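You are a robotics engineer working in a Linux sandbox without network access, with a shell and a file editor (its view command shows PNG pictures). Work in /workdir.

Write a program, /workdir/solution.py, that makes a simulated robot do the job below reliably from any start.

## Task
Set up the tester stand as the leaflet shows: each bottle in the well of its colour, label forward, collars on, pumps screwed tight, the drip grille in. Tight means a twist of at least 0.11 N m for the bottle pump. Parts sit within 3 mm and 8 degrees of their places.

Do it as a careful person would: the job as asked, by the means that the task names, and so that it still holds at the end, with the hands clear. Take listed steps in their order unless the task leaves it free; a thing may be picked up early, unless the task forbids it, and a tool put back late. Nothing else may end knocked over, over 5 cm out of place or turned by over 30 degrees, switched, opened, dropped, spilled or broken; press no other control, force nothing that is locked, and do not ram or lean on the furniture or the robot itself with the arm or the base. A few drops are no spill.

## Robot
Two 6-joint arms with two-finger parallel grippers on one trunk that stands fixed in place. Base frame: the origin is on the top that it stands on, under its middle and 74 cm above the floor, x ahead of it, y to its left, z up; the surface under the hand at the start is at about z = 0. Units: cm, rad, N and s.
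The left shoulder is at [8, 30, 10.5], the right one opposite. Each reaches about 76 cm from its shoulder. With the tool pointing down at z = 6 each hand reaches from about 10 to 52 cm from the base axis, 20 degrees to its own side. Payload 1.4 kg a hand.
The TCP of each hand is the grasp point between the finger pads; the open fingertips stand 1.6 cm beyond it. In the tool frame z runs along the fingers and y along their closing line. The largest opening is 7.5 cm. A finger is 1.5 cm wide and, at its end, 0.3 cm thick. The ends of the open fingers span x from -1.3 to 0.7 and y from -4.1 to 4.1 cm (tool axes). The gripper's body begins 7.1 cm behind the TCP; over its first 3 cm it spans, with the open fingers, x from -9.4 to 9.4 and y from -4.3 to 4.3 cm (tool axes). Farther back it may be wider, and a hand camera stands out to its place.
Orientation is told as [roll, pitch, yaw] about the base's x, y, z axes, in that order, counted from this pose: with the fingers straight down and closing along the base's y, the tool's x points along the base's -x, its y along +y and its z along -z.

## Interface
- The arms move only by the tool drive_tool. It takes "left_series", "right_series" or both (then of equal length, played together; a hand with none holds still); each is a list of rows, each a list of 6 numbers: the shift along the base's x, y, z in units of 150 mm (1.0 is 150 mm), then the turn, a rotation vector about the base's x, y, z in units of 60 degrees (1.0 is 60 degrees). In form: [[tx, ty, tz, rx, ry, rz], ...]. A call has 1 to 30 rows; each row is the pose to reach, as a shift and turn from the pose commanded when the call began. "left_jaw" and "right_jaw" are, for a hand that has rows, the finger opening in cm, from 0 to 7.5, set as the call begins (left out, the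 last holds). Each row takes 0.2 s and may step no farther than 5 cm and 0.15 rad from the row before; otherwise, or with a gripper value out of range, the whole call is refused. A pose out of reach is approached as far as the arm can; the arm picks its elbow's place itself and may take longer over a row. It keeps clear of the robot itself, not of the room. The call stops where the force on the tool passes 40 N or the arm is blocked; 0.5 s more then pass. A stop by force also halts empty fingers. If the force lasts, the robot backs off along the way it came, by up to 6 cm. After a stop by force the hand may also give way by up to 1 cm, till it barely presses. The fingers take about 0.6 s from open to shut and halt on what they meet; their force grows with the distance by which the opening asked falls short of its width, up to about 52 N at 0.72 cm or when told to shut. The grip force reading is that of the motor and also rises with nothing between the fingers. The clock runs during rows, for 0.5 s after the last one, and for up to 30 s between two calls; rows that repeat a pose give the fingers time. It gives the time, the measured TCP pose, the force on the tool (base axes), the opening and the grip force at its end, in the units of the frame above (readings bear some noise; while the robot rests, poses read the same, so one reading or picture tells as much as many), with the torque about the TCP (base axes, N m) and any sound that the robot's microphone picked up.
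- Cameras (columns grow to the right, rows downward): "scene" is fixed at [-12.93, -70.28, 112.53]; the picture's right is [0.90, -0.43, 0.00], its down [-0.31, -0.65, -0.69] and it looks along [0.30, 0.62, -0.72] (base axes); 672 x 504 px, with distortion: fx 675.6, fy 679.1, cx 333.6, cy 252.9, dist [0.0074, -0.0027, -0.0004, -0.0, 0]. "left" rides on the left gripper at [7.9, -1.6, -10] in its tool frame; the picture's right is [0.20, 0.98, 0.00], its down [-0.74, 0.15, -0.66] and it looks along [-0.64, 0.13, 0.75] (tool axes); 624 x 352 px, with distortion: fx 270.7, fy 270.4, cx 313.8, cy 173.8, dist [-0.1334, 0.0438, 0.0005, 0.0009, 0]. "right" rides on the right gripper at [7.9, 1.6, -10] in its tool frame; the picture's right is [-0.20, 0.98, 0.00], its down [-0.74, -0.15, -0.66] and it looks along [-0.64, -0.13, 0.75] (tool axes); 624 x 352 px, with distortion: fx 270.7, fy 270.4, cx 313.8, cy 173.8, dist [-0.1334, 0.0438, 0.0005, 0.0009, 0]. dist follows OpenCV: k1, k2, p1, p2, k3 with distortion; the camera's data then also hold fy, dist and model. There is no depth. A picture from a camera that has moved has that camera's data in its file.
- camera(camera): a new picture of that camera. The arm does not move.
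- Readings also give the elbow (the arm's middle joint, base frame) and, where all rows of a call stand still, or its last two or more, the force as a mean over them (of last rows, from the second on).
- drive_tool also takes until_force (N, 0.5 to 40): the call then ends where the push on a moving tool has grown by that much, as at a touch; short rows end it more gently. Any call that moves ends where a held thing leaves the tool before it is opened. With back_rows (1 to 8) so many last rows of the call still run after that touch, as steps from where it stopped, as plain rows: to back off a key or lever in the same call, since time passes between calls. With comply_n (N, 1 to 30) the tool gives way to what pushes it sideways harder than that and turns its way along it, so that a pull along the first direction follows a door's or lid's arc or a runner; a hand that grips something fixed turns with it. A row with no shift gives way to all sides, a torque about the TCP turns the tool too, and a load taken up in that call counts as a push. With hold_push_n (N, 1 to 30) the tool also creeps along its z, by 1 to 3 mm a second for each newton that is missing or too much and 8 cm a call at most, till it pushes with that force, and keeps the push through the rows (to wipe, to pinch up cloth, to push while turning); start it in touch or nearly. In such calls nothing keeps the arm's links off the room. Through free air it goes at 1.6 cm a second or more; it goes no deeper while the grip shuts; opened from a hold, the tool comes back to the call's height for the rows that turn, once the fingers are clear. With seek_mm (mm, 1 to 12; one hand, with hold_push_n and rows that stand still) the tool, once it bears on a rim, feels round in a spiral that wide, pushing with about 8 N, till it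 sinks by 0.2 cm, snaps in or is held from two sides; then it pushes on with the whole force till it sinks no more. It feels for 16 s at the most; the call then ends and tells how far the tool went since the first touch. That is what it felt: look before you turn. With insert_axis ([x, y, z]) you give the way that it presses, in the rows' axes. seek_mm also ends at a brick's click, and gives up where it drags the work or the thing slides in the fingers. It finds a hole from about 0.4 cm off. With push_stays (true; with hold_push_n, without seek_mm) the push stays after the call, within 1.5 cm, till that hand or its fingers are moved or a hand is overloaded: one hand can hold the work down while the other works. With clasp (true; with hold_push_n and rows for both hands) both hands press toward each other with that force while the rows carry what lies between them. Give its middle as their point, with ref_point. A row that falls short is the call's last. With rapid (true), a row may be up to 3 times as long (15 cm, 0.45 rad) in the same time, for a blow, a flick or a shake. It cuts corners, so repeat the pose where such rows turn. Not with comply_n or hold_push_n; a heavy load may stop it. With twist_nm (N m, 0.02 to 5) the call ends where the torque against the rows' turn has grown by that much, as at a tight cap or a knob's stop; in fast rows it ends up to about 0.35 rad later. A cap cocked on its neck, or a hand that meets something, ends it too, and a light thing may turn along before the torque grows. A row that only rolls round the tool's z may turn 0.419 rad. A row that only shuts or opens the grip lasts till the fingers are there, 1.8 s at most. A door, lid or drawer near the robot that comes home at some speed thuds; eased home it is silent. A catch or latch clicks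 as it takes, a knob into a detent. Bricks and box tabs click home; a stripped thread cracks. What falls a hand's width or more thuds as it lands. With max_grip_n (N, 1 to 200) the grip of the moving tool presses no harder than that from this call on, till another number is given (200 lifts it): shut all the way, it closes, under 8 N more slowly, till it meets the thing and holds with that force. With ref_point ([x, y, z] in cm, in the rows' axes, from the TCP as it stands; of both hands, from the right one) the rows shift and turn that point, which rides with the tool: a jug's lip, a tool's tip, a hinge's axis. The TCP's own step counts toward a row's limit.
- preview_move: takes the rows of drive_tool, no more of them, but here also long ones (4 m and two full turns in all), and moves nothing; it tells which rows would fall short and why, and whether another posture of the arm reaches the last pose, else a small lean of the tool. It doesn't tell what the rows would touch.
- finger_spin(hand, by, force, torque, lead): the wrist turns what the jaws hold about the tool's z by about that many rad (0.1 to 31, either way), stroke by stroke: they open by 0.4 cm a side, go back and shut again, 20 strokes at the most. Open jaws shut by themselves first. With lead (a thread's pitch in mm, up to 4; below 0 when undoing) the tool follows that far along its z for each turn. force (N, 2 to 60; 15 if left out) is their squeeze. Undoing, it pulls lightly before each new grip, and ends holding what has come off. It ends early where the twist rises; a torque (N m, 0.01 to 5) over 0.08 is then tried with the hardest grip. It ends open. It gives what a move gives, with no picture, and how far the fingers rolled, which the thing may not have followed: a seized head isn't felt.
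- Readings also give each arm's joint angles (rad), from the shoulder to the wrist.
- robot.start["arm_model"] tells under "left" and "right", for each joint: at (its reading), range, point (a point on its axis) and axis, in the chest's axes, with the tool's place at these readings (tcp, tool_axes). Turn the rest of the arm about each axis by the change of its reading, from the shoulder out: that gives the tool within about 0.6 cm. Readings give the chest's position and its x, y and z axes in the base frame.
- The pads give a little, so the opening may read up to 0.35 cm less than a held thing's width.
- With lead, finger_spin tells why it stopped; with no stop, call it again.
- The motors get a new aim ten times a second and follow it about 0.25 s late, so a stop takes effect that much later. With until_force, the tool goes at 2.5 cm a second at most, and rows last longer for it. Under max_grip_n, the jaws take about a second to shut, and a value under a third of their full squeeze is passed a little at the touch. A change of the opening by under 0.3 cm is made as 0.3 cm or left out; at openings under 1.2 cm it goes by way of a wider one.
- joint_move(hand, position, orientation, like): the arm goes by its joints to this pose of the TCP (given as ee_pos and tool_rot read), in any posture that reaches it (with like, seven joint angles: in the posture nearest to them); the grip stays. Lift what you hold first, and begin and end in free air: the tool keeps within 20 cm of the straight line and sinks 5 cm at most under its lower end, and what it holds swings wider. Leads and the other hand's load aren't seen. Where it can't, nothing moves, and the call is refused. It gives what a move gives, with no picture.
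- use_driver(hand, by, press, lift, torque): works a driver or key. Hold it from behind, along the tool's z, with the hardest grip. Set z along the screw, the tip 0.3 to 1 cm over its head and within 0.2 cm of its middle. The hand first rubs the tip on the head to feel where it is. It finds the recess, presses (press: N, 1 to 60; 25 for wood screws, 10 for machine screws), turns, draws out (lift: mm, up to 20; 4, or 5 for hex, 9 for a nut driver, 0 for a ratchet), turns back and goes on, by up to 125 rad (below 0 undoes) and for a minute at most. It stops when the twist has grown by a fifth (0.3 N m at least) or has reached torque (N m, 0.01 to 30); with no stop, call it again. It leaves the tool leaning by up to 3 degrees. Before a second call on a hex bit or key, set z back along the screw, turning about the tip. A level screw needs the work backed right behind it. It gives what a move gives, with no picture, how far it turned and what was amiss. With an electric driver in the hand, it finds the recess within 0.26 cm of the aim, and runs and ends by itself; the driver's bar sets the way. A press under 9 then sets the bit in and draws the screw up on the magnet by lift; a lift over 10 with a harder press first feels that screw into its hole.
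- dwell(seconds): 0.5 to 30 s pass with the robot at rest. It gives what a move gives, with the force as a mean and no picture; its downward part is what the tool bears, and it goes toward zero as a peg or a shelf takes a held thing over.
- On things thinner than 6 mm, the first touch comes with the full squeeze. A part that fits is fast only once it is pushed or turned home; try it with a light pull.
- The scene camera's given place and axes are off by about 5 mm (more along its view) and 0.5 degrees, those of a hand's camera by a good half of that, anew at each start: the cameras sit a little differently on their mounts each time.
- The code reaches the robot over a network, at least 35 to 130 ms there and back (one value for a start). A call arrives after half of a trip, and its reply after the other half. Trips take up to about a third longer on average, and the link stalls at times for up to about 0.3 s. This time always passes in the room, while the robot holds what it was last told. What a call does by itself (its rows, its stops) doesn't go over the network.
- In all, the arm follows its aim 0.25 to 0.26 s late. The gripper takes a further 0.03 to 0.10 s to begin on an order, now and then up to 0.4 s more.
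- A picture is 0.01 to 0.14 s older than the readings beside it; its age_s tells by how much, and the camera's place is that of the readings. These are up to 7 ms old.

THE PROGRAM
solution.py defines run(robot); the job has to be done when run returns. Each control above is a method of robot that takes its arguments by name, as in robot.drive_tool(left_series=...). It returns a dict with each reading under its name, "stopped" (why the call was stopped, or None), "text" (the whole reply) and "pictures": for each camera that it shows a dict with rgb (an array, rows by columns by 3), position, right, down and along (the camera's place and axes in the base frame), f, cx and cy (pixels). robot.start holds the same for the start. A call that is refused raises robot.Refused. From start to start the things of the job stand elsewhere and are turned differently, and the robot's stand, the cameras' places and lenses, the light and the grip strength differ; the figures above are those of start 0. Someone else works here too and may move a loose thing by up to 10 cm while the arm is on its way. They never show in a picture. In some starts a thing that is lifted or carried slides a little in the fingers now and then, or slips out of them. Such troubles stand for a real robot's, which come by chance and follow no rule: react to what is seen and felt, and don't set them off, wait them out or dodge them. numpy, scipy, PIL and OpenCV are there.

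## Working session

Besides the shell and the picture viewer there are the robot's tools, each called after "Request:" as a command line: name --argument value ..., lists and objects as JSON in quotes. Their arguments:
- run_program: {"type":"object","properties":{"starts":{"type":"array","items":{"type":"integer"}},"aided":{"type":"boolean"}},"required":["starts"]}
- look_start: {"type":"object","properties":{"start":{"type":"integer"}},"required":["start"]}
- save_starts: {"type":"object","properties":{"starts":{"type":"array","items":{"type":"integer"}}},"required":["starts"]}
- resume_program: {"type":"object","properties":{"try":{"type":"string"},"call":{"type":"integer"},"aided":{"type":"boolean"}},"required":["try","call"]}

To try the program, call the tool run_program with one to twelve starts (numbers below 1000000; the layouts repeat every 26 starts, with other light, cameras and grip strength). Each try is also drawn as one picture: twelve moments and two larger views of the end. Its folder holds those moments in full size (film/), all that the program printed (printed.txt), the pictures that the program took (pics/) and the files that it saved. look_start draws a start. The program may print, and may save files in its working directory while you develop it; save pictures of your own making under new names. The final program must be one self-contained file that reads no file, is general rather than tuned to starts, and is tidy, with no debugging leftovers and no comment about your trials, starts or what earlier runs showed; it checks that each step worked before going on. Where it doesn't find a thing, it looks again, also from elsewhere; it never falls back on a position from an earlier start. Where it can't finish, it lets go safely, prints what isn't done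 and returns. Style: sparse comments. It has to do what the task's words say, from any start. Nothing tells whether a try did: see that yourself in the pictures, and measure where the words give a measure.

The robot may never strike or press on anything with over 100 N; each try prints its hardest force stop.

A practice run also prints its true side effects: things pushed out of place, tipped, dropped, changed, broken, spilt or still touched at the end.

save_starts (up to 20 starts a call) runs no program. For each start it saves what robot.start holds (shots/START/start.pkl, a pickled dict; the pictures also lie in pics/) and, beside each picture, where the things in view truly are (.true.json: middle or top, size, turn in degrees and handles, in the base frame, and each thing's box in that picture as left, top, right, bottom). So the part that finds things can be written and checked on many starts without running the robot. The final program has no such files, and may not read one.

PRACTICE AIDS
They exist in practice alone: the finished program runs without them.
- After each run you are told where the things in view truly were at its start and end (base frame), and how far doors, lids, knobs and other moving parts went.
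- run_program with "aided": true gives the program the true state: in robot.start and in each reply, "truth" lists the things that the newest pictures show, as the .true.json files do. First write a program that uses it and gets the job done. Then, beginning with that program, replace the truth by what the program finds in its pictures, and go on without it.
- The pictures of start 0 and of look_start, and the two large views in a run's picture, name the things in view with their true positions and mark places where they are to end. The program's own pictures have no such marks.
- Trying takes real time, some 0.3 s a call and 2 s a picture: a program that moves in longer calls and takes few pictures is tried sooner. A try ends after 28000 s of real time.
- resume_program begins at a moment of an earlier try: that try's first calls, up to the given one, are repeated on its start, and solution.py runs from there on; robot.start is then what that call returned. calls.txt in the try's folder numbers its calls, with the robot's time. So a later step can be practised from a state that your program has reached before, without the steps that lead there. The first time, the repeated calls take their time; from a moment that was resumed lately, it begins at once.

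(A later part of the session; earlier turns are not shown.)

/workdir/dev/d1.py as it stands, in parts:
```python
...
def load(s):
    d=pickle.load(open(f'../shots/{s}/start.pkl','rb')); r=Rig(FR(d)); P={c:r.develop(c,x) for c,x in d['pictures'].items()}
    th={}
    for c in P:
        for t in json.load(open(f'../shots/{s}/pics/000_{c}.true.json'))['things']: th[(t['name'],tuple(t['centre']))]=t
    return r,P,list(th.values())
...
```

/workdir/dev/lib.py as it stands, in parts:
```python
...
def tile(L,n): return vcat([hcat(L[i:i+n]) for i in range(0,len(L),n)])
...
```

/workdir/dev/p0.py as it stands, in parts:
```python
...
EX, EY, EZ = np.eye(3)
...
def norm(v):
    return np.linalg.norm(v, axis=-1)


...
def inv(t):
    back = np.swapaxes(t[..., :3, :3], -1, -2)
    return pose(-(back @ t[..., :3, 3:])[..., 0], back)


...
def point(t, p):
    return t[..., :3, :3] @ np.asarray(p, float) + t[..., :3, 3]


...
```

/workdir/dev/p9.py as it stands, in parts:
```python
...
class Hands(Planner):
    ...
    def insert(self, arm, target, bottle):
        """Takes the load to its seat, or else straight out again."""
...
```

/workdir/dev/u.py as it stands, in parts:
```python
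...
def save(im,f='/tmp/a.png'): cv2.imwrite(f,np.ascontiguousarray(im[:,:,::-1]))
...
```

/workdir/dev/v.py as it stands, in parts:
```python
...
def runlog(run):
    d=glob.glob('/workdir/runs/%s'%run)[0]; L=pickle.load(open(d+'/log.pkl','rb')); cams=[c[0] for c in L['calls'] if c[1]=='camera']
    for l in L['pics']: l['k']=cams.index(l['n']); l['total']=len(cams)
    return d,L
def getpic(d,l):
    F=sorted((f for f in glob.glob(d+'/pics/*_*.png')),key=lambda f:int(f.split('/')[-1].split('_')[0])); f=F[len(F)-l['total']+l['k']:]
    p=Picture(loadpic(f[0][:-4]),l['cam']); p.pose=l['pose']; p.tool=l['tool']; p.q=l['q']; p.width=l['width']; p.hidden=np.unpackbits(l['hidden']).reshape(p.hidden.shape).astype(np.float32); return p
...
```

```bash
cd /workdir/dev; grep TROUBLE ../runs/045_start3019/out.txt | cut -c1-160; echo; grep TROUBLE ../runs/045_start3045/out.txt | cut -c1-160; sed -n 1,60p ../runs/045_start3019/out.txt | cut -c1-170
```

```text
#87 TROUBLE the grille is not seen where it was 
#117 TROUBLE the grille is not in its seat 
#157 TROUBLE the grille is not in its seat 
#167 TROUBLE the grille has slid in the fingers 
#247 TROUBLE the orange bottle has slid in the fingers 
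#451 TROUBLE the collar can't be taken as planned 
#469 TROUBLE no collar can be taken 
#517 TROUBLE the right arm was stopped in row 9 (right hand): the held thing left the tool; the commanded pose is now the m 
#733 TROUBLE no pump can be taken 
#743 TROUBLE the fingers closed to 0.0 cm on the pump 
#756 TROUBLE the fingers closed to 0.0 cm on the pump 
#769 TROUBLE the pump can't be taken as planned 
#790 TROUBLE no pump can be taken 
#908 TROUBLE no pump can be taken 

#78 TROUBLE the grille is not seen where it was 
#210 TROUBLE the green bottle has its label on the other side 
#358 TROUBLE the collar can't be taken as planned 
#520 TROUBLE the right arm was stopped in row 1 (right hand): the held thing left the tool; the commanded pose is now the m 
#632 TROUBLE no pump can be taken 
#635 TROUBLE the pump lies otherwise than it seemed 
#639 TROUBLE the pump is not seen where it was 
#750 TROUBLE the pump is not seen where it was 
#85 work 204.5 []
#85 PICK grille left cost 6.4 lean 8 open 6.0 FINAL [-13.  19.  -0.] t 204
#87   doubt grille [-13.  19.  -0.]
the grille is not seen where it was
#87 TROUBLE the grille is not seen where it was 
#87 PICK grille left cost 11.9 lean 32 open 6.0 FINAL [-16.  23.   1.] t 209
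#96   held w 3.51 q 0.45 (0.33 -0.02 0.23|0.2 -0.8 0.5)
#96 PUT grille left cost 2.0 lean 33 open 5.9 FINAL t 226
#99   load True q 0.50 (0.73 -0.01 -0.23|0.0 -1.3 -0.3)
#111   hover (-0.03 -0.06 -0.10|-0.3 0.1 0.1) S err (0.10 -0.03 0.00|-0.1 0.0 0.3)
#112   sink -0.3 True (0.42 0.02 0.27|0.2 -1.1 0.1) [-1.1, 0.8, 4.3]
#115   SEAT grille False (-0.49 0.01 0.32|-0.3 -1.3 0.1)
#117   SEAT grille False (-0.46 -0.06 0.21|-5.1 -1.4 0.0)
the grille is not in its seat
#117 TROUBLE the grille is not in its seat 
#117 PICK grille right cost 15.8 lean 8 open 4.7 FINAL [26. -4.  3.] t 258
#126   held w 3.53 q 0.89 (-0.12 0.03 -0.05|0.2 0.2 -0.2)
#126 PUT grille right cost 0.9 lean 8 open 5.9 FINAL t 274
#129   load True q 0.94 (0.05 0.01 -0.35|-0.1 -3.1 -0.0)
#150   hover (0.04 0.09 -0.19|0.4 -0.3 -0.1) S err (0.25 -0.01 0.09|-0.2 0.5 0.1)
#152   sink -0.3 True (0.06 -0.08 0.32|-0.7 -0.2 -0.3) [-1.0, 2.3, 11.9]
#155   SEAT grille False (0.51 0.09 0.33|0.7 -1.5 0.3)
#157   SEAT grille False (-0.51 -0.23 0.24|-0.6 -1.4 1.7)
the grille is not in its seat
#157 TROUBLE the grille is not in its seat 
#157 PICK grille right cost 11.6 lean 8 open 6.0 FINAL [27. -5.  3.] t 310
#167   load True q 0.84 (2.40 -0.01 -0.12|0.1 0.7 -0.0)
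the grille has slid in the fingers
#167 TROUBLE the grille has slid in the fingers 
#167 PUT grille right cost 9.4 lean 9 open 5.9 spot [  5. -19.] t 324
#172   sink -0.7 True (-0.09 0.11 -0.12|0.2 0.1 -0.0) [0.1, 1.9, 7.7]
#176 PICK grille right cost 11.6 lean -0 open 6.0 FINAL [ 19. -19.  -0.] t 340
#184   held w 3.53 q 0.95 (-0.25 0.04 0.04|-0.1 0.2 -0.2)
#184 PUT grille right cost 1.1 lean -0 open 5.9 FINAL t 354
#193   hover (0.04 0.02 0.05|-0.1 -0.3 -0.2) S err (0.07 -0.00 -0.18|-0.1 -0.2 0.0)
#194   sink -0.3 True (0.06 -0.05 -0.07|0.2 0.4 0.4) [-0.2, 0.2, 3.6]
#197   SEAT grille True (-0.10 -0.01 -0.05|-0.8 0.2 0.2)
#197 PICK blue bottle left cost 4.8 lean 9 open 6.0 FINAL [13. 17. -0.] t 371
#209   held w 3.57 q 0.72 (-0.27 -0.08 0.03|0.8 -0.5 0.1)
#209 PUT blue bottle left cost 0.4 lean 9 open 6.0 FINAL t 392
#221   hover (0.08 -0.00 -0.09|-0.1 -0.4 -0.0) S err (-0.04 -0.02 -0.02|0.1 0.1 0.1)
#223   sink 0.2 True (0.15 0.05 0.35|0.1 -0.4 -0.1) [-0.8, 0.1, -0.6]
#224   sink -0.3 True (0.17 -0.04 -0.11|0.1 -0.6 0.0) [-0.9, 0.0, -0.5]
#227   SEAT blue bottle True (-0.18 -0.14 0.00|-0.4 1.6 0.5)
#227 PICK orange bottle left cost 5.1 lean 18 open 7.0 FINAL [33. 12. -0.] t 412
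#231   doubt pump [42.  8.  1.]
#236   load True q 0.53 (0.21 0.24 -0.39|0.1 -0.5 -0.5)
#236   held w 4.65 q 0.53 (-0.41 -0.16 -0.34|0.3 -0.5 -0.6)
#236 PUT orange bottle left cost 1.7 lean 18 open 7.1 FINAL t 426
#240   hover (0.04 -0.03 -0.01|-0.6 0.2 0.1) S err (0.16 0.06 -0.02|0.1 0.3 -0.3)
#243   sink 0.2 False (-0.05 -0.05 1.64|0.2 -0.5 -0.2) [-0.6, 0.7, 10.8]
#246   notstill
#246   load True q 0.82 (-0.18 0.62 0.64|1.9 0.7 0.3)
the orange bottle has slid in the fingers
#247 TROUBLE the orange bottle has slid in the fingers 
#247 PUT orange bottle left cost 1.2 lean 20 open 7.0 FINAL t 442
#251   hover (0.02 -0.09 0.07|-0.1 0.1 0.0) S err (-0.00 0.02 0.03|0.1 0.2 0.0)
#253   sink 0.2 True (0.00 -0.06 0.13|0.1 -0.1 -0.2) [0.3, 0.2, -0.1]
#254   sink -0.3 True (0.03 0.04 0.07|0.0 0.0 -0.0) [0.1, -0.2, 3.7]
#257   SEAT orange bottle True (-0.06 0.19 -0.03|0.9 0.3 0.3)
```

```bash
cd /workdir; ls; ls start0 start0/pics; grep -n -i leaflet dev/p?.py | head -20; ls *.md notes* 2>/dev/null; ls /tmp/*.png | head -40
```

```text
dev
pics
runs
shots
solution.py
start0
start0:
pics

start0/pics:
000_left.json
000_left.png
000_right.json
000_right.png
000_scene.json
000_scene.png
dev/p0.py:1:"""Sets up the tester stand: grille, bottles, collars and pumps, in the leaflet's order.
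dev/p2.py:183:class Leaflet(Thing):
dev/p7.py:48:        clouds = [corners(s) for t in self.standing() if t.sure and isinstance(t, (kind, Leaflet)) for s in t.solids()]
dev/p7.py:175:        """The leaflet stands loose; the rack is bolted down, but seems a little off where the arm is."""
dev/p7.py:176:        leaflet, rack = self.fixtures[:2]
dev/p7.py:177:        if picture.scale(leaflet.centre) > 5:
dev/p7.py:178:            fit = fit_thing(leaflet, picture, [leaflet.pose], leaflet.spread + JITTER * 0.2,
dev/p7.py:179:                            1.8 + leaflet.spread[0, 0] / 2, self.covers(leaflet))
dev/p7.py:181:                leaflet.pose, leaflet.spread = flat(*fit.pose[:2, 3], yaw_of(fit.pose)), fit.covariance + JITTER * 0.5
dev/p7.py:297:        leaflet, rack = Leaflet(at), Rack(at @ Rack.BESIDE_STAND)
dev/p7.py:299:        leaflet.pose = fit_thing(leaflet, scene, starts, (3, 2, 0.1, 0.003, 0.003, 0.08), 3).pose
dev/p7.py:300:        wall = Wall(at @ flat(0, max((inv(at) @ leaflet.pose)[1, 3], 30) + 11))
dev/p7.py:301:        self.fixtures = [leaflet, rack, wall, Cartons(at @ Cartons.BESIDE_STAND)]
dev/pb.py:30:        """The kind of thing that the leaflet wants next."""
/tmp/a.png
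/tmp/b.png
/tmp/m.png
/tmp/m0.png
/tmp/m1.png
```

```bash
cd /workdir/dev; cat p6.py p7.py
```

```text
# ---------------------------------------------------------------- the robot in its room

def posture_pool(hand, count=2500):
    """Postures spread over the space above the table, with the tool between straight down and level."""
    random = np.random.default_rng(1)
    swing, out, z, turn = (random.uniform(*ends, 12 * count) for ends in ((-2.4, 2.4), (12, 62), (14, 36), (-2.1, 2.1)))
    swing *= np.where(np.arange(len(swing)) % 2, 1.0, 0.6)
    lean = np.c_[random.normal(0, 0.35, len(z)), -random.uniform(-0.45, 1.15, len(z)), 0 * z]
    tools = hinge(2, swing, BASES[hand] * (1, 1, 0)) @ pose(np.c_[out, 0 * z, z], rot(lean) @ leaning(turn, 0 * z))
    q, margin = inverse(BASES[hand], tools)
    return q[margin > 0.14][:count]


def has_flats(thing, grip):
    """Whether the pads lie on flat sides of the thing, not on a round part."""
    return isinstance(thing, Grille) or (isinstance(thing, Bottle) and point(inv(grip), PADS)[2] < Bottle.SHOULDER)


def squeezed(thing, grip):
    """The thing's pose in the tool's frame once the pads have centred the part between them and squared it up."""
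    part = min(thing.SOLIDS, key=lambda solid: distance_to(solid, point(inv(grip), PADS))).frame
    axes = (grip @ part)[:3, :3]
    closing = axes[1] * (1, 1, isinstance(thing, Grille))
    closing = closing * (np.abs(closing) == np.abs(closing).max()) if has_flats(thing, grip) else closing
    grip = turned(grip, np.cross(axes @ unit(closing), EY), PADS)
    return shifted(grip, -(grip @ part)[1, 3] * EY)


def slipped(tool, grip, swings, slides, asides=(0,)):
    """The grip after the thing has swung between the pads, and slid down and across them."""
    down = -tool[2, :3] * (1, 0, 1)
    return [shifted(turned(grip, swing * EY, PADS), slide * down + aside * np.cross(down, EY))
            for swing, slide, aside in grid(swings, slides, asides)]


def in_grip(thing, tool, grip, slide):
    """How a held thing may lie otherwise than thought: it slides along the pads, swings between them, spins."""
    place = tool @ grip
    arm = place[:3, 3] - point(tool, PADS)
    skew = 0.008 + 0.08 * slide * isinstance(thing, Pump)
    sizes = np.array([slide, 0.05, slide, skew, 0.25 * slide, skew])
    spin = 0 if has_flats(thing, grip) or isinstance(thing, Collar) else 0.03 + 0.2 * slide
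    ways = [np.r_[axis, 0, 0, 0] for axis in tool[:3, :3].T] + [np.r_[np.cross(axis, arm), axis] for axis in tool[:3, :3].T]
    ways = np.c_[np.array(ways).T * sizes, np.r_[0, 0, 0, spin * place[:3, 2]]]
    return ways @ ways.T


def unmoved(thing, earlier, grip, picture):
    """Whether a held thing's edges lie in the picture just where they did in an earlier one, with that grip."""
    region = np.zeros_like(picture.hidden)
    for solid in thing.solids(picture.tool @ grip):
        picture.hide(corners(solid), 0, region)
    region = cv2.erode(region, np.ones((1, 9))) * (1 - np.maximum(picture.hidden, earlier.hidden))
    old, new = earlier.ridges * region, picture.ridges * region
    shifts = np.arange(-25, 26)
    match = np.array([np.sum(old * np.roll(new, shift, 0)) for shift in shifts])
    least = 0.12 * math.sqrt(np.sum(old ** 2) * np.sum(new ** 2))
    return match[np.abs(shifts) < 2].max() > max(least, 1.6 * match[np.abs(shifts) > 3].max())


class Rig:
    """The arms and cameras, and what is known of the things round them."""

    def __init__(self, robot):
        self.robot, self.calibration = robot, Calibration()
        self.arms = {hand: Arm(robot, hand, self.calibration) for hand in HANDS}
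        self.pools = {hand: posture_pool(hand) for hand in HANDS}
        self.stand, self.fixtures, self.things = None, [], []
        for camera, data in robot.start["pictures"].items():
            mount = Picture(data).given
            self.calibration.given[camera] = inv(self.arms[camera].shown) @ mount if camera in HANDS else mount

    def other(self, arm):
        return self.arms["right" if arm.hand == "left" else "left"]

    def standing(self, *without):
        held = [arm.load for arm in self.arms.values()]
        return [t for t in [self.stand] + self.fixtures + self.things if t and t not in held and t not in without]

    def seated(self, kind):
        return [thing for thing in self.things if isinstance(thing, kind) and thing.seated]

    def loose(self, *without):
        return [thing for thing in self.standing(self.stand, *self.fixtures, *without) if not thing.seated]

    def gaps(self, thing, places, others):
        """How far the thing would be from the others at each place."""
        points = carry(places, thing.skin)
        return Room(None, others, []).gaps(np.concatenate([points, 0 * points[..., :1]], -1))

    def room(self, arm, *without, alone=False):
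        other = self.other(arm)
        balls = [MAST, *FEET, np.array([(*other.base[:2], z, 7.5) for z in (3, 11)])]
        if not alone:
            balls.append(arm_balls(other.base, other.q, other.balls()[::2] + (0, 0, 0, 1.2)))
        all_bottles_known = sum(isinstance(thing, Bottle) and thing.merit > 1 for thing in self.things) == len(COLOURS)
        return Room(arm, self.standing(*without), balls, 0.0 if all_bottles_known or alone else 10.3)

    def covers(self, *without):
        held = [s for arm in self.arms.values() if arm.load and arm.load not in without
                for s in arm.load.solids(arm.tool @ arm.grip)]
        return Covers([s for thing in self.standing(*without) if thing.sure for s in thing.solids()] + held)

    def develop(self, camera, data):
        picture, arm = Picture(data, camera), self.arms.get(camera)
        if arm:
            reading, _ = inverse(BASES[camera], picture.given @ inv(self.calibration.given[camera]))
            arm.reading = reading if np.abs(reading - arm.reading).max() < 0.02 else arm.reading
            picture.q, picture.width, picture.pose = arm.reading, arm.width, self.calibration.mount(camera)
            for cloud in finger_clouds(arm.width):
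                picture.hide(cloud, 3)
            picture.hidden[296:] = picture.hidden[282:, 170:450] = 1
        picture.pose = self.calibration.camera(camera, picture.q)
        picture.hide_balls(MAST, 1)
        for each in self.arms.values():
            picture.hide(corners(block(5, 5, 0, 11, 5, flat(*each.base[:2]))), 1)
            balls = arm_balls(each.base, each.q, gripper_balls(each.hand, each.width)[-24:])
            picture.hide_balls(balls[:8] if each is arm else balls, 2)
            if each is not arm:
                for cloud in finger_clouds(each.width):
                    picture.hide(carry(each.tool, cloud), 4)
        return picture

    def snap(self, camera):
        return self.develop(camera, self.robot.camera(camera=camera)["pictures"][camera])

    def offset_of(self, bottle, picture, spread):
        """How far off its place a seated bottle's neck seems in the picture, going by the other seated parts too."""
        parts = [(part, self.covers(part)) for part in self.standing()
                 if part.seated and isinstance(part, (Bottle, Collar))
                 and picture.shows(picture.project(carry(part.pose, part.skin))).any()]
        neck = bottle.pose @ pose(10.5 * EZ)

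        def draw(edges):
            for part, covers in parts:
                edges.include(part.draw, inv(neck) @ part.pose, 1.0 if part is bottle else 0.4,
                              lambda eye, points: ~covers.block(point(neck, eye), carry(neck, points)))

        best = None
        for start in shifted(neck, np.outer([0, 1, -1], 1.2 * spread * EZ)):
            fit = Fit(draw, start, [picture], np.repeat([spread, 0.005], 3), (9, 5, 3, 2, 2), neck)
            best = fit if best is None or fit.support > 1.05 * best.support else best
            if best.quality > 0.7:
                break
        return (best.pose - neck)[:3, 3] * (best.quality > 0.35 and best.support > 12)

    def look(self, camera, bottle=None):
        """A new picture; where it shows the stand, or that seated bottle, it tells where camera and hand truly are."""
        picture, arm = self.snap(camera), self.arms.get(camera)
        placed = self.stand and self.calibration.see_stand(picture, self.stand.draw, self.covers(self.stand))
        if placed:
            shift, self.stand.pose = self.calibration.stand() @ inv(self.stand.pose), self.calibration.stand()
            for thing in self.standing(self.stand):
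                thing.pose = shift @ thing.pose
        if arm:
            reckoned = picture.pose[:3, 3]
            picture.pose = picture.pose if placed else arm.error @ picture.pose
            if bottle:
                drift = picture.pose[:3, 3] - self.offset_of(bottle, picture, 0.15 if placed else 0.35) - reckoned
                picture.pose = pose(reckoned + unit(drift) * min(norm(drift), 0.8), picture.pose[:3, :3])
            picture.tool = picture.pose @ inv(self.calibration.mount(camera))
            arm.error = picture.tool @ inv(forward(arm.base, arm.q))
        return picture

    def see_load(self, arm, picture):
        """Finds how the held thing lies in the hand, where it may have slid or swung; tells whether it was seen there."""
        thing, tool, covers, pictures = arm.load, picture.tool, self.covers(arm.load), [picture]
        thing.pose, tall = tool @ arm.grip, isinstance(thing, Bottle)
        still = tall and unmoved(thing, *arm.sight, picture)
        if still:
            earlier, arm.seized = arm.sight
            earlier.pose = picture.pose
            pictures.append(earlier)

        def fit(grip, slide, reaches):
            return Fit(thing.draw, tool @ grip, pictures, in_grip(thing, tool, grip, slide),
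                       np.minimum(reaches, thing.FINEST), covers=covers)

        def worth(fit):
            """A thing that is tilted toward the camera looks much like one that is tilted away."""
            swing = angle_between(fit.pose[:3, 2], (tool @ arm.seized)[:3, 2])
            return fit.support - {Pump: 50, Bottle: 25}.get(type(thing), 0) * swing

        def search(starts):
            return max((fit(start, 0.2 if still else 0.35, (12, 7, 4, 3, 2)) for start in starts), key=worth)

        best, starts = fit(arm.seized, 0.07, (4, 3, 2, 2)), [arm.seized]
        if best.quality < 0.85 * arm.sharp and not still:
            swing = min(0.45, 3 / norm(thing.skin).max())
            starts = slipped(tool, arm.seized, np.linspace(-swing, swing, 5), [0, 0.7, 1.5][:2 + tall])
            if isinstance(thing, Grille):
                starts = [squeezed(thing, inv(tool) @ align_grille(picture, tool @ start)) for start in starts[::2]]
        other = search(starts)
        if max(best.quality, other.quality) < 0.5 and best.share > 0.2 and not (still or isinstance(thing, Grille)):
            starts = slipped(tool, arm.seized, np.arange(-4, 5) * 0.2, np.arange(6 if tall else 2) * 0.8, [-1.1, 0, 1.1])
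            far = search(starts + ([] if tall else thing.variants(arm.seized)))
            other = far if far.quality > 0.55 and far.support > 22 else other
        moved = worth(other) > 1.1 * best.support + 2 and other.quality > 0.4
        if moved:
            best, grip = other, inv(tool) @ other.pose
            arm.seized = grip if isinstance(thing, Pump) else squeezed(thing, grip)
        seen = still or (best.quality > 0.3 and best.support > 8)
        if seen and moved and isinstance(thing, Grille):
            shift = pose((count_slots(picture, best.pose, covers) or 0) * EX)
            if abs(shift[0, 3]) < 3:
                best.pose, arm.seized = best.pose @ shift, arm.seized @ shift
        if seen:
            arm.grip, arm.sharp = inv(tool) @ best.pose, best.quality if moved else max(best.quality, 0.9 * arm.sharp)
        if still or (seen and best.quality > 0.6):
            arm.sight = pictures[-1], arm.seized
        thing.pose = tool @ arm.grip
        return seen

    def go(self, arm, goal, jaw=None, upright=None):
        """Takes the arm to a posture, clear of everything, with the other arm out of the way."""
        self.park(self.other(arm))
        self.steer(arm, goal, jaw, upright)

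    def way_to(self, arm, goal, balls, upright=None):
        way = route(self.room(arm), arm.q, goal, balls, self.pools[arm.hand], 5 if arm.load else 13, upright)
        if way is None:
            raise HemmedIn(arm, "finds no free way")
        arm.error, arm.parked = np.eye(4), False
        return way

    def clear_fingers(self, arm, goal, jaw):
        """Goes as far toward the goal as it takes for the fingers to open or shut without touching anything."""
        room, swept = self.room(arm), np.concatenate([finger_balls(width) for width in np.linspace(arm.width, jaw, 5)[1:]])
        if room.gaps(moved_balls(arm.tool, swept)) < 0.8:
            way = self.way_to(arm, goal, arm.balls())
            path = np.concatenate([np.linspace(a, b, 16) for a, b in zip([arm.q, *way], way)])
            k = np.r_[room.gaps(moved_balls(forward(arm.base, path[:-1]), swept)) > 2, True].argmax()
            arm.glide([*way[:k // 16], path[k]])

    def steer(self, arm, goal, jaw=None, upright=None):
        balls = arm.balls()
        if jaw is not None and abs(jaw - arm.width) > 1:
            self.clear_fingers(arm, goal, jaw)
            balls = np.r_[finger_balls(jaw)[::2], balls]
        arm.glide(self.way_to(arm, goal, balls, upright), jaw=jaw)

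    def resting(self, arm, swing):
        outward = hinge(2, swing * np.sign(arm.base[1]), arm.base * (1, 1, 0))
        return arm.solve(outward @ pose((25, 0, 21), leaning([0], [0.3])[0]))[0]

    def park(self, arm):
        if not arm.parked:
            postures = np.array([self.resting(arm, swing) for swing in (0.8, 1.2, 0.4, 1.6)])
            self.steer(arm, postures[self.room(arm).clearance(postures, arm.balls()).round(1).argmax()])
            arm.parked = True


# ---------------------------------------------------------------- keeping track of the things

JITTER = np.diag(np.square([0.25, 0.25, 0.18, 0.012, 0.012, 0.02]))


class Lookout(Rig):
    """Finds the things, and finds them again when they have moved. A thing is sure once it was seen well from near."""

    def __init__(self, robot):
        super().__init__(robot)
        self.random, self.blanks = np.random.default_rng(0), {}
        self.tags = np.zeros((4, 4))
        self.firsts = [self.develop(hand, robot.start["pictures"][hand]) for hand in HANDS]
        self.cells, self.scanned, self.bare = np.zeros((0, 3)), np.zeros(0), 0.0

    def of_kind(self, kind, colour=None):
        return [thing for thing in self.things if isinstance(thing, kind) and colour in (None, thing.colour)]

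    def missing(self):
        wanted = [(Bottle, colour, 1) for colour in COLOURS] + [(Collar, None, 4), (Pump, None, 4), (Grille, None, 1)]
        return [(kind, colour) for kind, colour, count in wanted if sum(t.sure for t in self.of_kind(kind, colour)) < count]

    def on_table(self, points):
        """Whether points lie on the table round the stand, where an arm can get at them."""
< truncated lines 279-337 >
...pose) > (fit.support + 5) * thing.odds(thing.pose):
                    thing.pose = other.pose
        if isinstance(thing, Bottle) and scale > 6.5 and fit.quality > 0.5:
            self.read_label(thing, picture)
        if isinstance(thing, Grille):
            return (fit.quality > 0.55 and fit.share > 0.4 and scale > 7
                    and count_slots(picture, thing.pose, self.covers(thing)) == 0)
        eased = 0.04 * min(len(thing.views), 3)
        return (fit.quality > 0.58 - eased and fit.share > 0.6 - 1.5 * eased and scale > 9 - 12 * eased
                and (thing.ready or len(thing.views) > 2))

    def discover(self, picture, kind, colour):
        found = sorted(self.candidates(picture, kind, colour), key=lambda item: -item[0].merit)
        stale = [old for old in self.of_kind(kind, colour) if not old.sure]
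        apart = {Grille: 15.0, Bottle: 5.0}.get(kind, 2.8)
        for thing, fit in found:
            rivals = [old for old in self.of_kind(kind, colour) if norm(old.centre - thing.centre) < apart]
            if any(old not in stale for old in rivals):
                continue
            stale = [old for old in stale if old not in rivals]
            for old in rivals:
                if isinstance(thing, Bottle) and old.pose[:3, 0] @ thing.pose[:3, 0] < 0:
                    thing.pose = thing.pose @ flat(0, 0, PI)
                thing.views, thing.tried = old.views, old.tried
                thing.failures, thing.stuck, thing.raked = old.failures, old.stuck, old.raked
                thing.label = old.label * (abs(old.pose[:3, 0] @ thing.pose[:3, 0]) > 0.85)
            thing.sure = self.judge(thing, fit, picture) and (kind, colour) in self.missing()
            if thing.sure or all(thing.merit > 0.8 * old.merit for old in rivals):
                self.things = [old for old in self.things if old not in rivals] + [thing]
        for old in stale:
            if picture.camera != "scene" and picture.scale(old.centre) > 6 and self.in_view(picture, old) > 0.7:
                old.merit *= 0.3
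        keep = (kind, colour) in self.missing()
        self.things = [t for t in self.things if t.sure or t not in self.of_kind(kind, colour) or (keep and t.merit > 0.15)]

    def refit(self, thing, picture, slack=1.0):
        """Fits a known thing anew; None where the picture shows too little of it."""
        if self.in_view(picture, thing) < 0.2:
            return None
        starts = [thing.pose] + ([align_grille(picture, thing.pose, 0.6)] if isinstance(thing, Grille) else [])
        if isinstance(thing, Bottle) and slack > 2:
            starts += list(shifted(thing.pose, np.outer([-0.9, 0.9], EZ)))
        fit = fit_thing(thing, picture, starts, thing.spread + slack ** 2 * JITTER, 0.5 + 0.3 * slack,
                        self.covers(thing), thing.pose)
        return fit if fit.share > 0.2 and fit.expected > 10 else None

    def check(self, thing, picture):
        """Follows a sure thing in a new picture; tells whether it was seen where it should be."""
        scale = picture.scale(thing.centre)
        if picture.camera == "scene":
            fit = self.refit(thing, picture, 2.0) if self.calibration.count("scene") else None
        else:
            stretch = norm((thing.centre - self.arms[picture.camera].base)[:2])
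            fit = self.refit(thing, picture, np.interp(stretch, (58, 70), (1, 3))) if scale > 7 else None
        if fit is None:
            return False
        if fit.quality > 0.42 and fit.strain < 5:
            if scale > 8 and picture.camera != "scene" and fit.share > 0.3:
                thing.pose, thing.spread = fit.pose, fit.covariance
                self.judge(thing, fit, picture)
            return True
        if fit.share > 0.5 and (scale > 9 or fit.quality < (0.03 if isinstance(thing, Grille) else 0.2)):
            self.doubt(thing)
        return False

    def doubt(self, thing):
        """The thing may have moved: it is looked for anew, beginning round its last place."""
        thing.sure, thing.seated, thing.merit, thing.label, thing.views = False, False, 1.5, 0.0, []
        self.scanned *= np.where(norm(self.cells - thing.centre) < 16, 0.0, 0.8)

    def notice(self, picture):
        """Brings all that is known up to date with a picture; gives the things that it confirms."""
        confirmed = [t for t in self.standing(self.stand, *self.fixtures)
                     if t.sure and not t.seated and self.check(t, picture)]
        for kind, colour in self.missing():
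            self.discover(picture, kind, colour)
        certain = [t for t in self.loose() if t.sure]
        self.things = [t for t in self.things if t.sure or self.gaps(t, t.pose[None], certain)[0] > -1]
        eye = picture.pose[:3, 3]
        seen = picture.shows(picture.project(self.cells)) & ~self.covers().block(eye, self.cells)
        sharpness = np.minimum(picture.scale(self.cells) * np.sqrt(np.abs(unit(eye - self.cells)[:, 2])) / 7, 1)
        self.scanned = np.maximum(self.scanned, seen * sharpness * (0.6 if picture.camera == "scene" else 1))
        xs, ys, uv = from_above(picture, 1.0, 0.0)
        hidden = self.covers().block(eye, grid(xs, ys, [0])).reshape(uv.shape[:2]) | ~picture.shows(uv)
        self.bare = np.maximum(self.bare, sample(picture.mask("table"), uv) * ~hidden, dtype=np.float32)
        if picture.camera != "scene":
            self.follow_fixtures(picture)
        return confirmed

    def follow_fixtures(self, picture):
        """The leaflet stands loose; the rack is bolted down, but seems a little off where the arm is."""
        leaflet, rack = self.fixtures[:2]
        if picture.scale(leaflet.centre) > 5:
            fit = fit_thing(leaflet, picture, [leaflet.pose], leaflet.spread + JITTER * 0.2,
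                            1.8 + leaflet.spread[0, 0] / 2, self.covers(leaflet))
            if fit.quality > 0.45 and fit.support > 15:
                leaflet.pose, leaflet.spread = flat(*fit.pose[:2, 3], yaw_of(fit.pose)), fit.covariance + JITTER * 0.5
        rack.pose = self.stand.pose @ Rack.BESIDE_STAND
        if picture.scale(rack.centre) > 9:
            fit = fit_thing(rack, picture, [rack.pose], rack.SPREAD, 1.0, self.covers(rack))
            if fit.quality > 0.55 and fit.support > 25 and fit.strain < 3.5:
                rack.pose = fit.pose

    def best_view(self, arms, points, gain, avoid=()):
        """The arm and posture whose picture gains most; gain(scales, directions) rates each point from each posture."""
        options = []
        for arm in arms:
            pool, blank = self.pools[arm.hand], self.blanks[arm.hand]
            pool = pool[self.random.random(len(pool)) < min(1.0, 150 / len(points) + 0.2)]
            cameras = forward(arm.base, pool) @ self.calibration.mount(arm.hand)
            local = carry(inv(cameras), points)
            scales = blank.focal[0] / norm(local) * blank.shows(blank.lens(local))
            directions = unit(cameras[:, None, :3, 3] - points)
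            effort = 1 + travel(arm.q, pool) / 45 + 0.25 * (not self.other(arm).parked)
            for q in avoid:
                effort *= 1 + 3 * np.exp(-0.5 * (norm(pool - q) / 0.7) ** 2)
            gains = gain(scales, directions) / effort[:, None]
            for best in np.array_split(np.argsort(-gains.sum(1)), 1 + len(pool) // 90):
                best = best[self.room(arm).clearance(pool[best], arm.balls(7.5)) > 2.3][:25]
                options += [(gains[k], cameras[k, :3, 3], arm, pool[k]) for k in best]
                if len(best) > 5:
                    break
        covers = Covers([s for t in self.standing() if t.sure and not isinstance(t, Collar) for s in t.solids()])
        worth = [gains[~covers.block(eye, points)].sum() for gains, eye, _, _ in options]
        if not options or max(worth) <= 0:
            raise Trouble("no free place to look from")
        return options[int(np.argmax(worth))][2:]

    def look_for(self, kinds):
        """One more picture, from where it helps most with unsure things of these kinds and with unseen table."""
        lacking = [(kind, colour) for kind, colour in self.missing() if kind in kinds]
        unsure = [t for t in self.things if not t.sure and (type(t), t.colour) in lacking]
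        unsure = sorted(unsure, key=lambda t: -t.merit * 0.6 ** len(t.views))[:14]
        marks = [carry(t.pose, t.skin[np.linspace(0, len(t.skin) - 1, 6).astype(int)] * 1.15) + 0.4 * EZ for t in unsure]
        if self.scanned.mean() > 0.85:
            self.scanned *= 0.4

        def gain(scales, directions):
            gains = np.zeros(scales.shape)
            for k, thing in enumerate(unsure):
                own = slice(6 * k, 6 * k + 6)
                way = directions[:, own].mean(1)
                appeal = min(thing.merit, 2.0) * 0.6 ** len(thing.views) * (0.3 + (scales[:, own] > 0).mean(1) ** 3)
                for earlier in thing.views:
                    appeal = appeal * np.minimum(0.15 + angle_between(way, earlier), 1)
                if isinstance(thing, Bottle):
                    appeal = appeal * (0.3 + np.minimum(1.4 * np.abs(way @ thing.pose[:3, 1]), 0.7))
                if isinstance(thing, Grille):
                    appeal = appeal * np.clip(2 * way @ thing.pose[:3, 2], 0.05, 1)
                gains[:, own] = appeal[:, None] * np.clip((scales[:, own] - 5) / 6, 0, 1) ** 2
            rest = slice(6 * len(unsure), None)
            sharpness = np.minimum(scales[:, rest] * np.sqrt(np.abs(directions[:, rest, 2])) / 7, 1)
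            gains[:, rest] = 0.06 * np.maximum(sharpness - self.scanned, 0) * (1.2 - self.scanned)
            return gains

        arm, q = self.best_view(self.arms.values(), np.concatenate(marks + [self.cells]), gain)
        self.go(arm, q, 7.5)
        picture = self.look(arm.hand)
        for thing in unsure:
            if picture.scale(thing.centre) > 6 and picture.shows(picture.project(thing.centre)):
                thing.views.append(unit(picture.pose[:3, 3] - thing.centre))
        self.notice(picture)

    def search(self, *kinds, pictures=30):
        """Looks round until all things of these kinds are sure."""
        for _ in range(pictures):
            if not any(kind in kinds for kind, _ in self.missing()):
                return True
            self.look_for(kinds)
        return False

    def find_stand(self):
        """Goes by the scene camera, the arms swung out of its view; where the stand stays hidden, by the hands' own."""
        fits, pictures = [], list(self.firsts)
        for arm in self.arms.values():
            arm.glide([self.resting(arm, 0.0)], jaw=7.5)
        for swings in ((0.8, 0.8), (1.6, 1.6), (0.0, 0.0), (1.6, -0.5), (-0.5, 1.6), (0.8, 0.8)):
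            for arm, swing in sorted(zip(self.arms.values(), swings), key=lambda item: -item[1]):
                arm.glide([self.resting(arm, swing)])
                arm.parked = swing == 0.8
            fits.append(spot_stand(self.look("scene")))
            if fits[-1].quality > 0.42 and fits[-1].share > 0.8:
                break
            pictures += [self.look(hand) for hand, swing in zip(HANDS, swings) if swing <= 0]
        if max(fit.quality * fit.share for fit in fits) < 0.2:
            fits = [fit for fit in map(spot_stand, pictures) if fit.quality > 0.55 and fit.share > 0.25]
        if not fits:
            raise Trouble("the stand is not in sight")
        place = max(fits, key=lambda fit: fit.quality * fit.share).pose
        self.stand = Stand(flat(*place[:2, 3], yaw_of(place)))
        self.stand.sure, self.calibration.origin = True, self.stand.pose

    def read_tags(self, picture):
        """Notes the colours of the tags in front of the wells; the wells get theirs once three are plain."""
        uv = picture.project(carry(self.stand.pose, Stand.TAGS[:, None] + grid([-1.5, -0.5, 0.5, 1.5], [0], [0])))
        self.tags += [(sample(picture.mask(colour), uv) * picture.shows(uv)).mean(1) for colour in COLOURS]
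        order = max(itertools.permutations(range(4)), key=lambda order: self.tags[order, range(4)].sum())
        if (self.tags[order, range(4)] > 0.6 * self.tags.sum(0) + 0.2).sum() >= 3:
            self.stand.colours = [COLOURS[k] for k in order]

    def get_bearings(self):
        """Finds the stand and what is round it, and learns how the cameras sit on the hands."""
        self.find_stand()
        for hand, first in zip(HANDS, self.firsts):
            blank = self.blanks[hand] = self.snap(hand)
            self.calibration.see_fingers(hand, [first, blank])
            blank.hidden, blank.pose = np.zeros_like(blank.hidden), self.calibration.mount(hand)
            blank.hidden[:8], blank.hidden[290:], blank.hidden[:, :10], blank.hidden[:, -10:] = 1, 1, 1, 1
            for cloud in finger_clouds(7.5):
                blank.hide(cloud, 8)
        cells = grid(*(np.arange(*ends, 3.5) for ends in AREA.T), [1.2])
        scene, at = self.look("scene"), self.stand.pose
        leaflet, rack = Leaflet(at), Rack(at @ Rack.BESIDE_STAND)
        starts = [at @ flat(x, y, 0.03) for x in np.arange(-14, 23, 4) for y in (27, 30, 33)]
        leaflet.pose = fit_thing(leaflet, scene, starts, (3, 2, 0.1, 0.003, 0.003, 0.08), 3).pose
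        wall = Wall(at @ flat(0, max((inv(at) @ leaflet.pose)[1, 3], 30) + 11))
        self.fixtures = [leaflet, rack, wall, Cartons(at @ Cartons.BESIDE_STAND)]
        for fixture in self.fixtures:
            fixture.sure = True
        inside = np.min([distance_to(s, cells) for t in self.fixtures for s in t.solids()], 0) < 0.5
        cells[distance_to(self.stand.solids()[0], cells) < 0, 2] += Stand.TOP
        self.cells = cells[self.on_table(cells) & ~inside]
        self.scanned = np.zeros(len(self.cells))
        self.notice(scene)

    def calibrate_both(self):
        for arm in sorted(self.arms.values(), key=lambda arm: norm(arm.base - self.stand.pose[:3, 3])):
            self.calibrate(arm)
        if "tag" in self.stand.colours or min(map(self.calibration.count, HANDS)) < 2:
            raise Trouble("the stand and the colours of its wells can't be made out")

    def calibrate(self, arm):
        marks = np.r_[Stand.TAGS, Stand.TAGS, grid([-16, 16], [-6, 6], [Stand.TOP])] + 0.3 * EZ
        visited = []
        self.park(self.other(arm))
        while len(visited) < 8 and (self.calibration.count(arm.hand) < 4 or "tag" in self.stand.colours):
            _, q = self.best_view([arm], carry(self.stand.pose, marks), lambda scales, directions: np.minimum(scales, 11)
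                                  * np.minimum(directions[..., 2], 0.7), visited)
            visited.append(q)
            self.go(arm, q, 7.5)
            picture = self.look(arm.hand)
            if self.calibration.count(arm.hand):
                self.notice(picture)
                self.read_tags(picture)
            if len(visited) == 2:
                self.notice(self.look("scene"))
```

```bash
cd /workdir; ls runs | head -30; ls runs/001_* | head; python - <<'E'
from PIL import Image
im=Image.open('start0/pics/000_scene.png'); print(im.size)
E
```

```text
003_start4
004_start4
005_start1
005_start17
005_start2
005_start24
006_start4
007_start16
007_start4
008_start4
009_start4
010_start4
011_start1
011_start4
012_start1
012_start4
013_start4
014_start1
014_start4
015_start2
015_start6
015_start8
016_start4
016_start6
017_start4
018_start1
018_start2
018_start4
018_start6
018_start8
(672, 504)ls: cannot access 'runs/001_*': No such file or directory
```

View /workdir/start0/pics/000_scene.png

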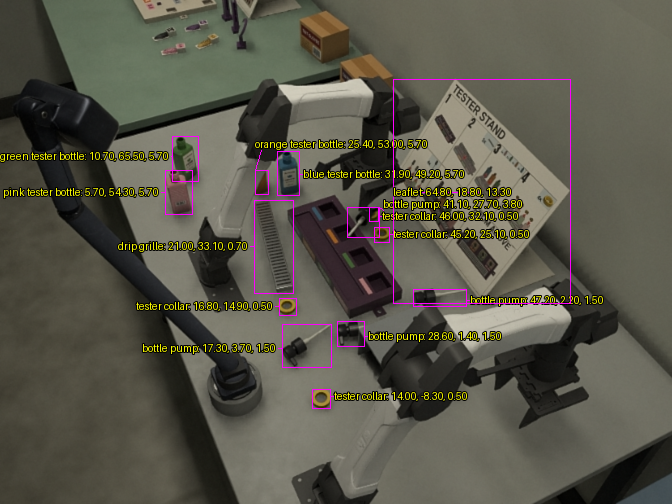

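```bash
cd /workdir/dev; cat lib.py | head -30; ls ../runs/045_start3034/pics | head -4; cat > /tmp/lf.py <<'E'
import sys; sys.path.insert(0,'/workdir/dev')
from lib import *
import pickle,glob,json
best=[]
for run in sorted(glob.glob('/workdir/runs/045_*')):
    L=pickle.load(open(run+'/log.pkl','rb'))['pics']
    for e in L:
        if e['cam']=='scene' or 'things' not in e: continue
        lf=[t for t in e['things'] if t[0]=='Leaflet']
        if not lf: continue
        c=lf[0][2][:3,3]+13*EZ
        loc=point(inv(e['pose']),c)
        if loc[2]>0 and abs(loc[0]/loc[2])<.4 and -.35<loc[1]/loc[2]<.1: best.append((norm(loc),run,e['n'],e['cam']))
best.sort(); print(best[:8])
E
python /tmp/lf.py
```

```text
from u import *
import glob,time
for _f in sorted(glob.glob('/workdir/dev/p[0-9a-c].py')): exec(compile(open(_f).read(),_f,'exec'))
def rd(o,h): return pose(o[h+'_ee_pos'],Rotation.from_euler('xyz',o[h+'_tool_rot']).as_matrix()@TOOL_DOWN)
def overlay(pic,draw,T,im=None,k=1,box=(0,0),col=(255,0,0)):
    e=Edges(pic,inv(pic.pose)@T); draw(e)
    for _,P,_,_ in e.parts:
        for p in e.pixels(P): cv2.circle(im,(int(round((p[0]-box[0])*k)),int(round((p[1]-box[1])*k))),1 if k>2.5 else 0,col,-1)
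    return im
def crop(pic,P,r,k,items=(),gain=1.3,flip=True):
    c=pic.project([P])[0].round().astype(int); box=(c[0]-r,c[1]-r,c[0]+r,c[1]+r); im=zoom(pic.raw,box,k,0,gain)
    for d,T in items: overlay(pic,d,T,im,k,box)
    return im[::-1,::-1].copy() if flip and pic.raw.shape[0]==352 else im
def tile(L,n): return vcat([hcat(L[i:i+n]) for i in range(0,len(L),n)])
def unpack(d):
    p=Picture.__new__(Picture); p.__dict__.update(d); p.masks={}; return p
def shapefit(make,p0,insts,spread,steps=None,iters=4):
    """insts: list of [T, pics]"""
    K=list(p0); x=np.array([p0[k] for k in K],float)
    for it in range(iters):
        H=np.eye(len(K))/.3**2; g=np.zeros(len(K)); Q=[]
        for I in insts:
            draw=make(dict(zip(K,x))); f=Fit(draw,I[0],I[1],spread,(4,3,2,2) if it else (8,5,3,2)); I[0]=f.pose; Q.append(f.quality)
            Hn=np.zeros((len(K)+6,)*2); gn=np.zeros(len(K)+6)
            for pic in I[1]:
                def pts(xx,T):
                    e=Edges(pic,inv(pic.pose)@T); make(dict(zip(K,xx)))(e); return e
                e=pts(x,I[0]); F=e.search(3)
                if not F: continue
                P,N,U,w=F; uv=e.pixels(P); r=np.sum((uv-U)*N,1); J=[]
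000_left.json
000_left.png
000_right.json
000_right.png
[(np.float64(27.552594394442984), '/workdir/runs/045_start3035', 53, 'left'), (np.float64(33.23346373006956), '/workdir/runs/045_start3019', 508, 'right'), (np.float64(35.13332313549808), '/workdir/runs/045_start3019', 53, 'right'), (np.float64(38.44199979987835), '/workdir/runs/045_start3031', 687, 'right'), (np.float64(38.52425181881711), '/workdir/runs/045_start3031', 692, 'right'), (np.float64(38.63675137859753), '/workdir/runs/045_start3031', 683, 'right'), (np.float64(39.106044995691995), '/workdir/runs/045_start3033', 146, 'right'), (np.float64(39.11970023873618), '/workdir/runs/045_start3033', 149, 'right')]
```

```bash
cd /workdir/runs; ls 045_start3035/pics | sed -n 15,32p | tr '\n' ' '; cat > /tmp/lf2.py <<'E'
import pickle,glob,cv2,numpy as np
ims=[]
for run,n in (('045_start3035',53),('045_start3019',508),('045_start3019',53),('045_start3033',146)):
    L=pickle.load(open('/workdir/runs/'+run+'/log.pkl','rb'))
    k=sum(1 for c in L['calls'] if c[1]=='camera' and c[0]<=n)
    f=sorted(glob.glob('/workdir/runs/%s/pics/%03d_*.png'%(run,k)))+sorted(glob.glob('/workdir/runs/%s/pics/%03d_*.png'%(run,n)))
    print(k,f)
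    ims.append(cv2.resize(cv2.imread(f[0]),(936,528),interpolation=cv2.INTER_CUBIC))
cv2.imwrite('/tmp/a.png',np.vstack([np.hstack(ims[:2]),np.hstack(ims[2:])]))
E
python /tmp/lf2.py
```

```text
015_right.json 015_right.png 019_scene.json 019_scene.png 020_right.json 020_right.png 024_scene.json 024_scene.png 025_left.json 025_left.png 029_scene.json 029_scene.png 030_left.json 030_left.png 031_right.json 031_right.png 032_scene.json 032_scene.png 26 ['/workdir/runs/045_start3035/pics/053_scene.png']
170 []Traceback (most recent call last):
  File "/tmp/lf2.py", line 8, in <module>
    ims.append(cv2.resize(cv2.imread(f[0]),(936,528),interpolation=cv2.INTER_CUBIC))
                                     ~^^^
IndexError: list index out of range
```

```bash
cd /workdir/runs; sed -n 1,25p /workdir/dev/v.py | cut -c1-200; cat > /tmp/lf2.py <<'E'
import pickle,glob,cv2,numpy as np
ims=[]
for run,n in (('045_start3035',53),('045_start3019',508),('045_start3019',53),('045_start3033',146)):
    L=pickle.load(open('/workdir/runs/'+run+'/log.pkl','rb'))['pics']
    F=sorted(f for f in glob.glob('/workdir/runs/%s/pics/*.png'%run) if not f.split('/')[-1].startswith('000'))
    print(len(F),sum(1 for c in pickle.load(open('/workdir/runs/'+run+'/log.pkl','rb'))['calls'] if c[1]=='camera'),F[-1])
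E
python /tmp/lf2.py
```

```text
from lib import *
import sys
def runlog(run):
    d=glob.glob('/workdir/runs/%s'%run)[0]; L=pickle.load(open(d+'/log.pkl','rb')); cams=[c[0] for c in L['calls'] if c[1]=='camera']
    for l in L['pics']: l['k']=cams.index(l['n']); l['total']=len(cams)
    return d,L
def getpic(d,l):
    F=sorted((f for f in glob.glob(d+'/pics/*_*.png')),key=lambda f:int(f.split('/')[-1].split('_')[0])); f=F[len(F)-l['total']+l['k']:]
    p=Picture(loadpic(f[0][:-4]),l['cam']); p.pose=l['pose']; p.tool=l['tool']; p.q=l['q']; p.width=l['width']; p.hidden=np.unpackbits(l['hidden']).reshape(p.hidden.shape).astype(np.float32); return p
def things(l):
    L=[]
    for k,c,T,sure,seated,m in l['things']:
        t=globals()[k](T,c); t.sure,t.seated,t.merit=sure,seated,m; L.append(t)
    return L
def show(d,l,k=1.0):
    p=getpic(d,l); im=(255*np.clip(p.rgb*.62,0,1)**.8).astype(np.uint8); im[p.hidden>.5,2]=np.minimum(im[p.hidden>.5,2],230)+25; im=cv2.resize(im,None,fx=k,fy=k,interpolation=cv2.INTER_CUBIC)
    for t in things(l):
        if hasattr(t,'draw') and (p.project(t.centre)>-300).all():
            try: overlay(p,t.draw,t.pose,im,k,(-.5+.5/k,)*2,(255,0,0) if t.sure else (0,255,255))
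            except Exception as e: pass
    if p.camera!='scene': im=im[::-1,::-1].copy()
    cv2.putText(im,'%d %s'%(l['n'],'S' if l['stand'] else ''),(3,14),0,.5,(255,255,0)); return im
if __name__=='__main__':
    d,L=runlog(sys.argv[1]); k=float(sys.argv[2]); N=[int(x) for x in sys.argv[3:]]
    save(tile([show(d,min(L['pics'],key=lambda l:abs(l['n']-n)),k) for n in N],max(1,int(2.6/k))))
234 234 /workdir/runs/045_start3035/pics/814_scene.png
313 313 /workdir/runs/045_start3019/pics/999_right.png
313 313 /workdir/runs/045_start3019/pics/999_right.png
201 201 /workdir/runs/045_start3033/pics/705_scene.png
```

```bash
cd /workdir/dev; cat > /tmp/lf2.py <<'E'
import sys; sys.path.insert(0,'/workdir/dev')
from v import *
ims=[]
for run,n in (('045_start3035',53),('045_start3031',687),('045_start3019',53),('045_start3033',146)):
    d,L=runlog(run); p=getpic(d,min(L['pics'],key=lambda l:abs(l['n']-n)))
    ims.append(cv2.resize(p.raw[::-1,::-1],(936,528),interpolation=cv2.INTER_CUBIC))
save(tile(ims,2))
E
python /tmp/lf2.py
```

```text
(no output)
```

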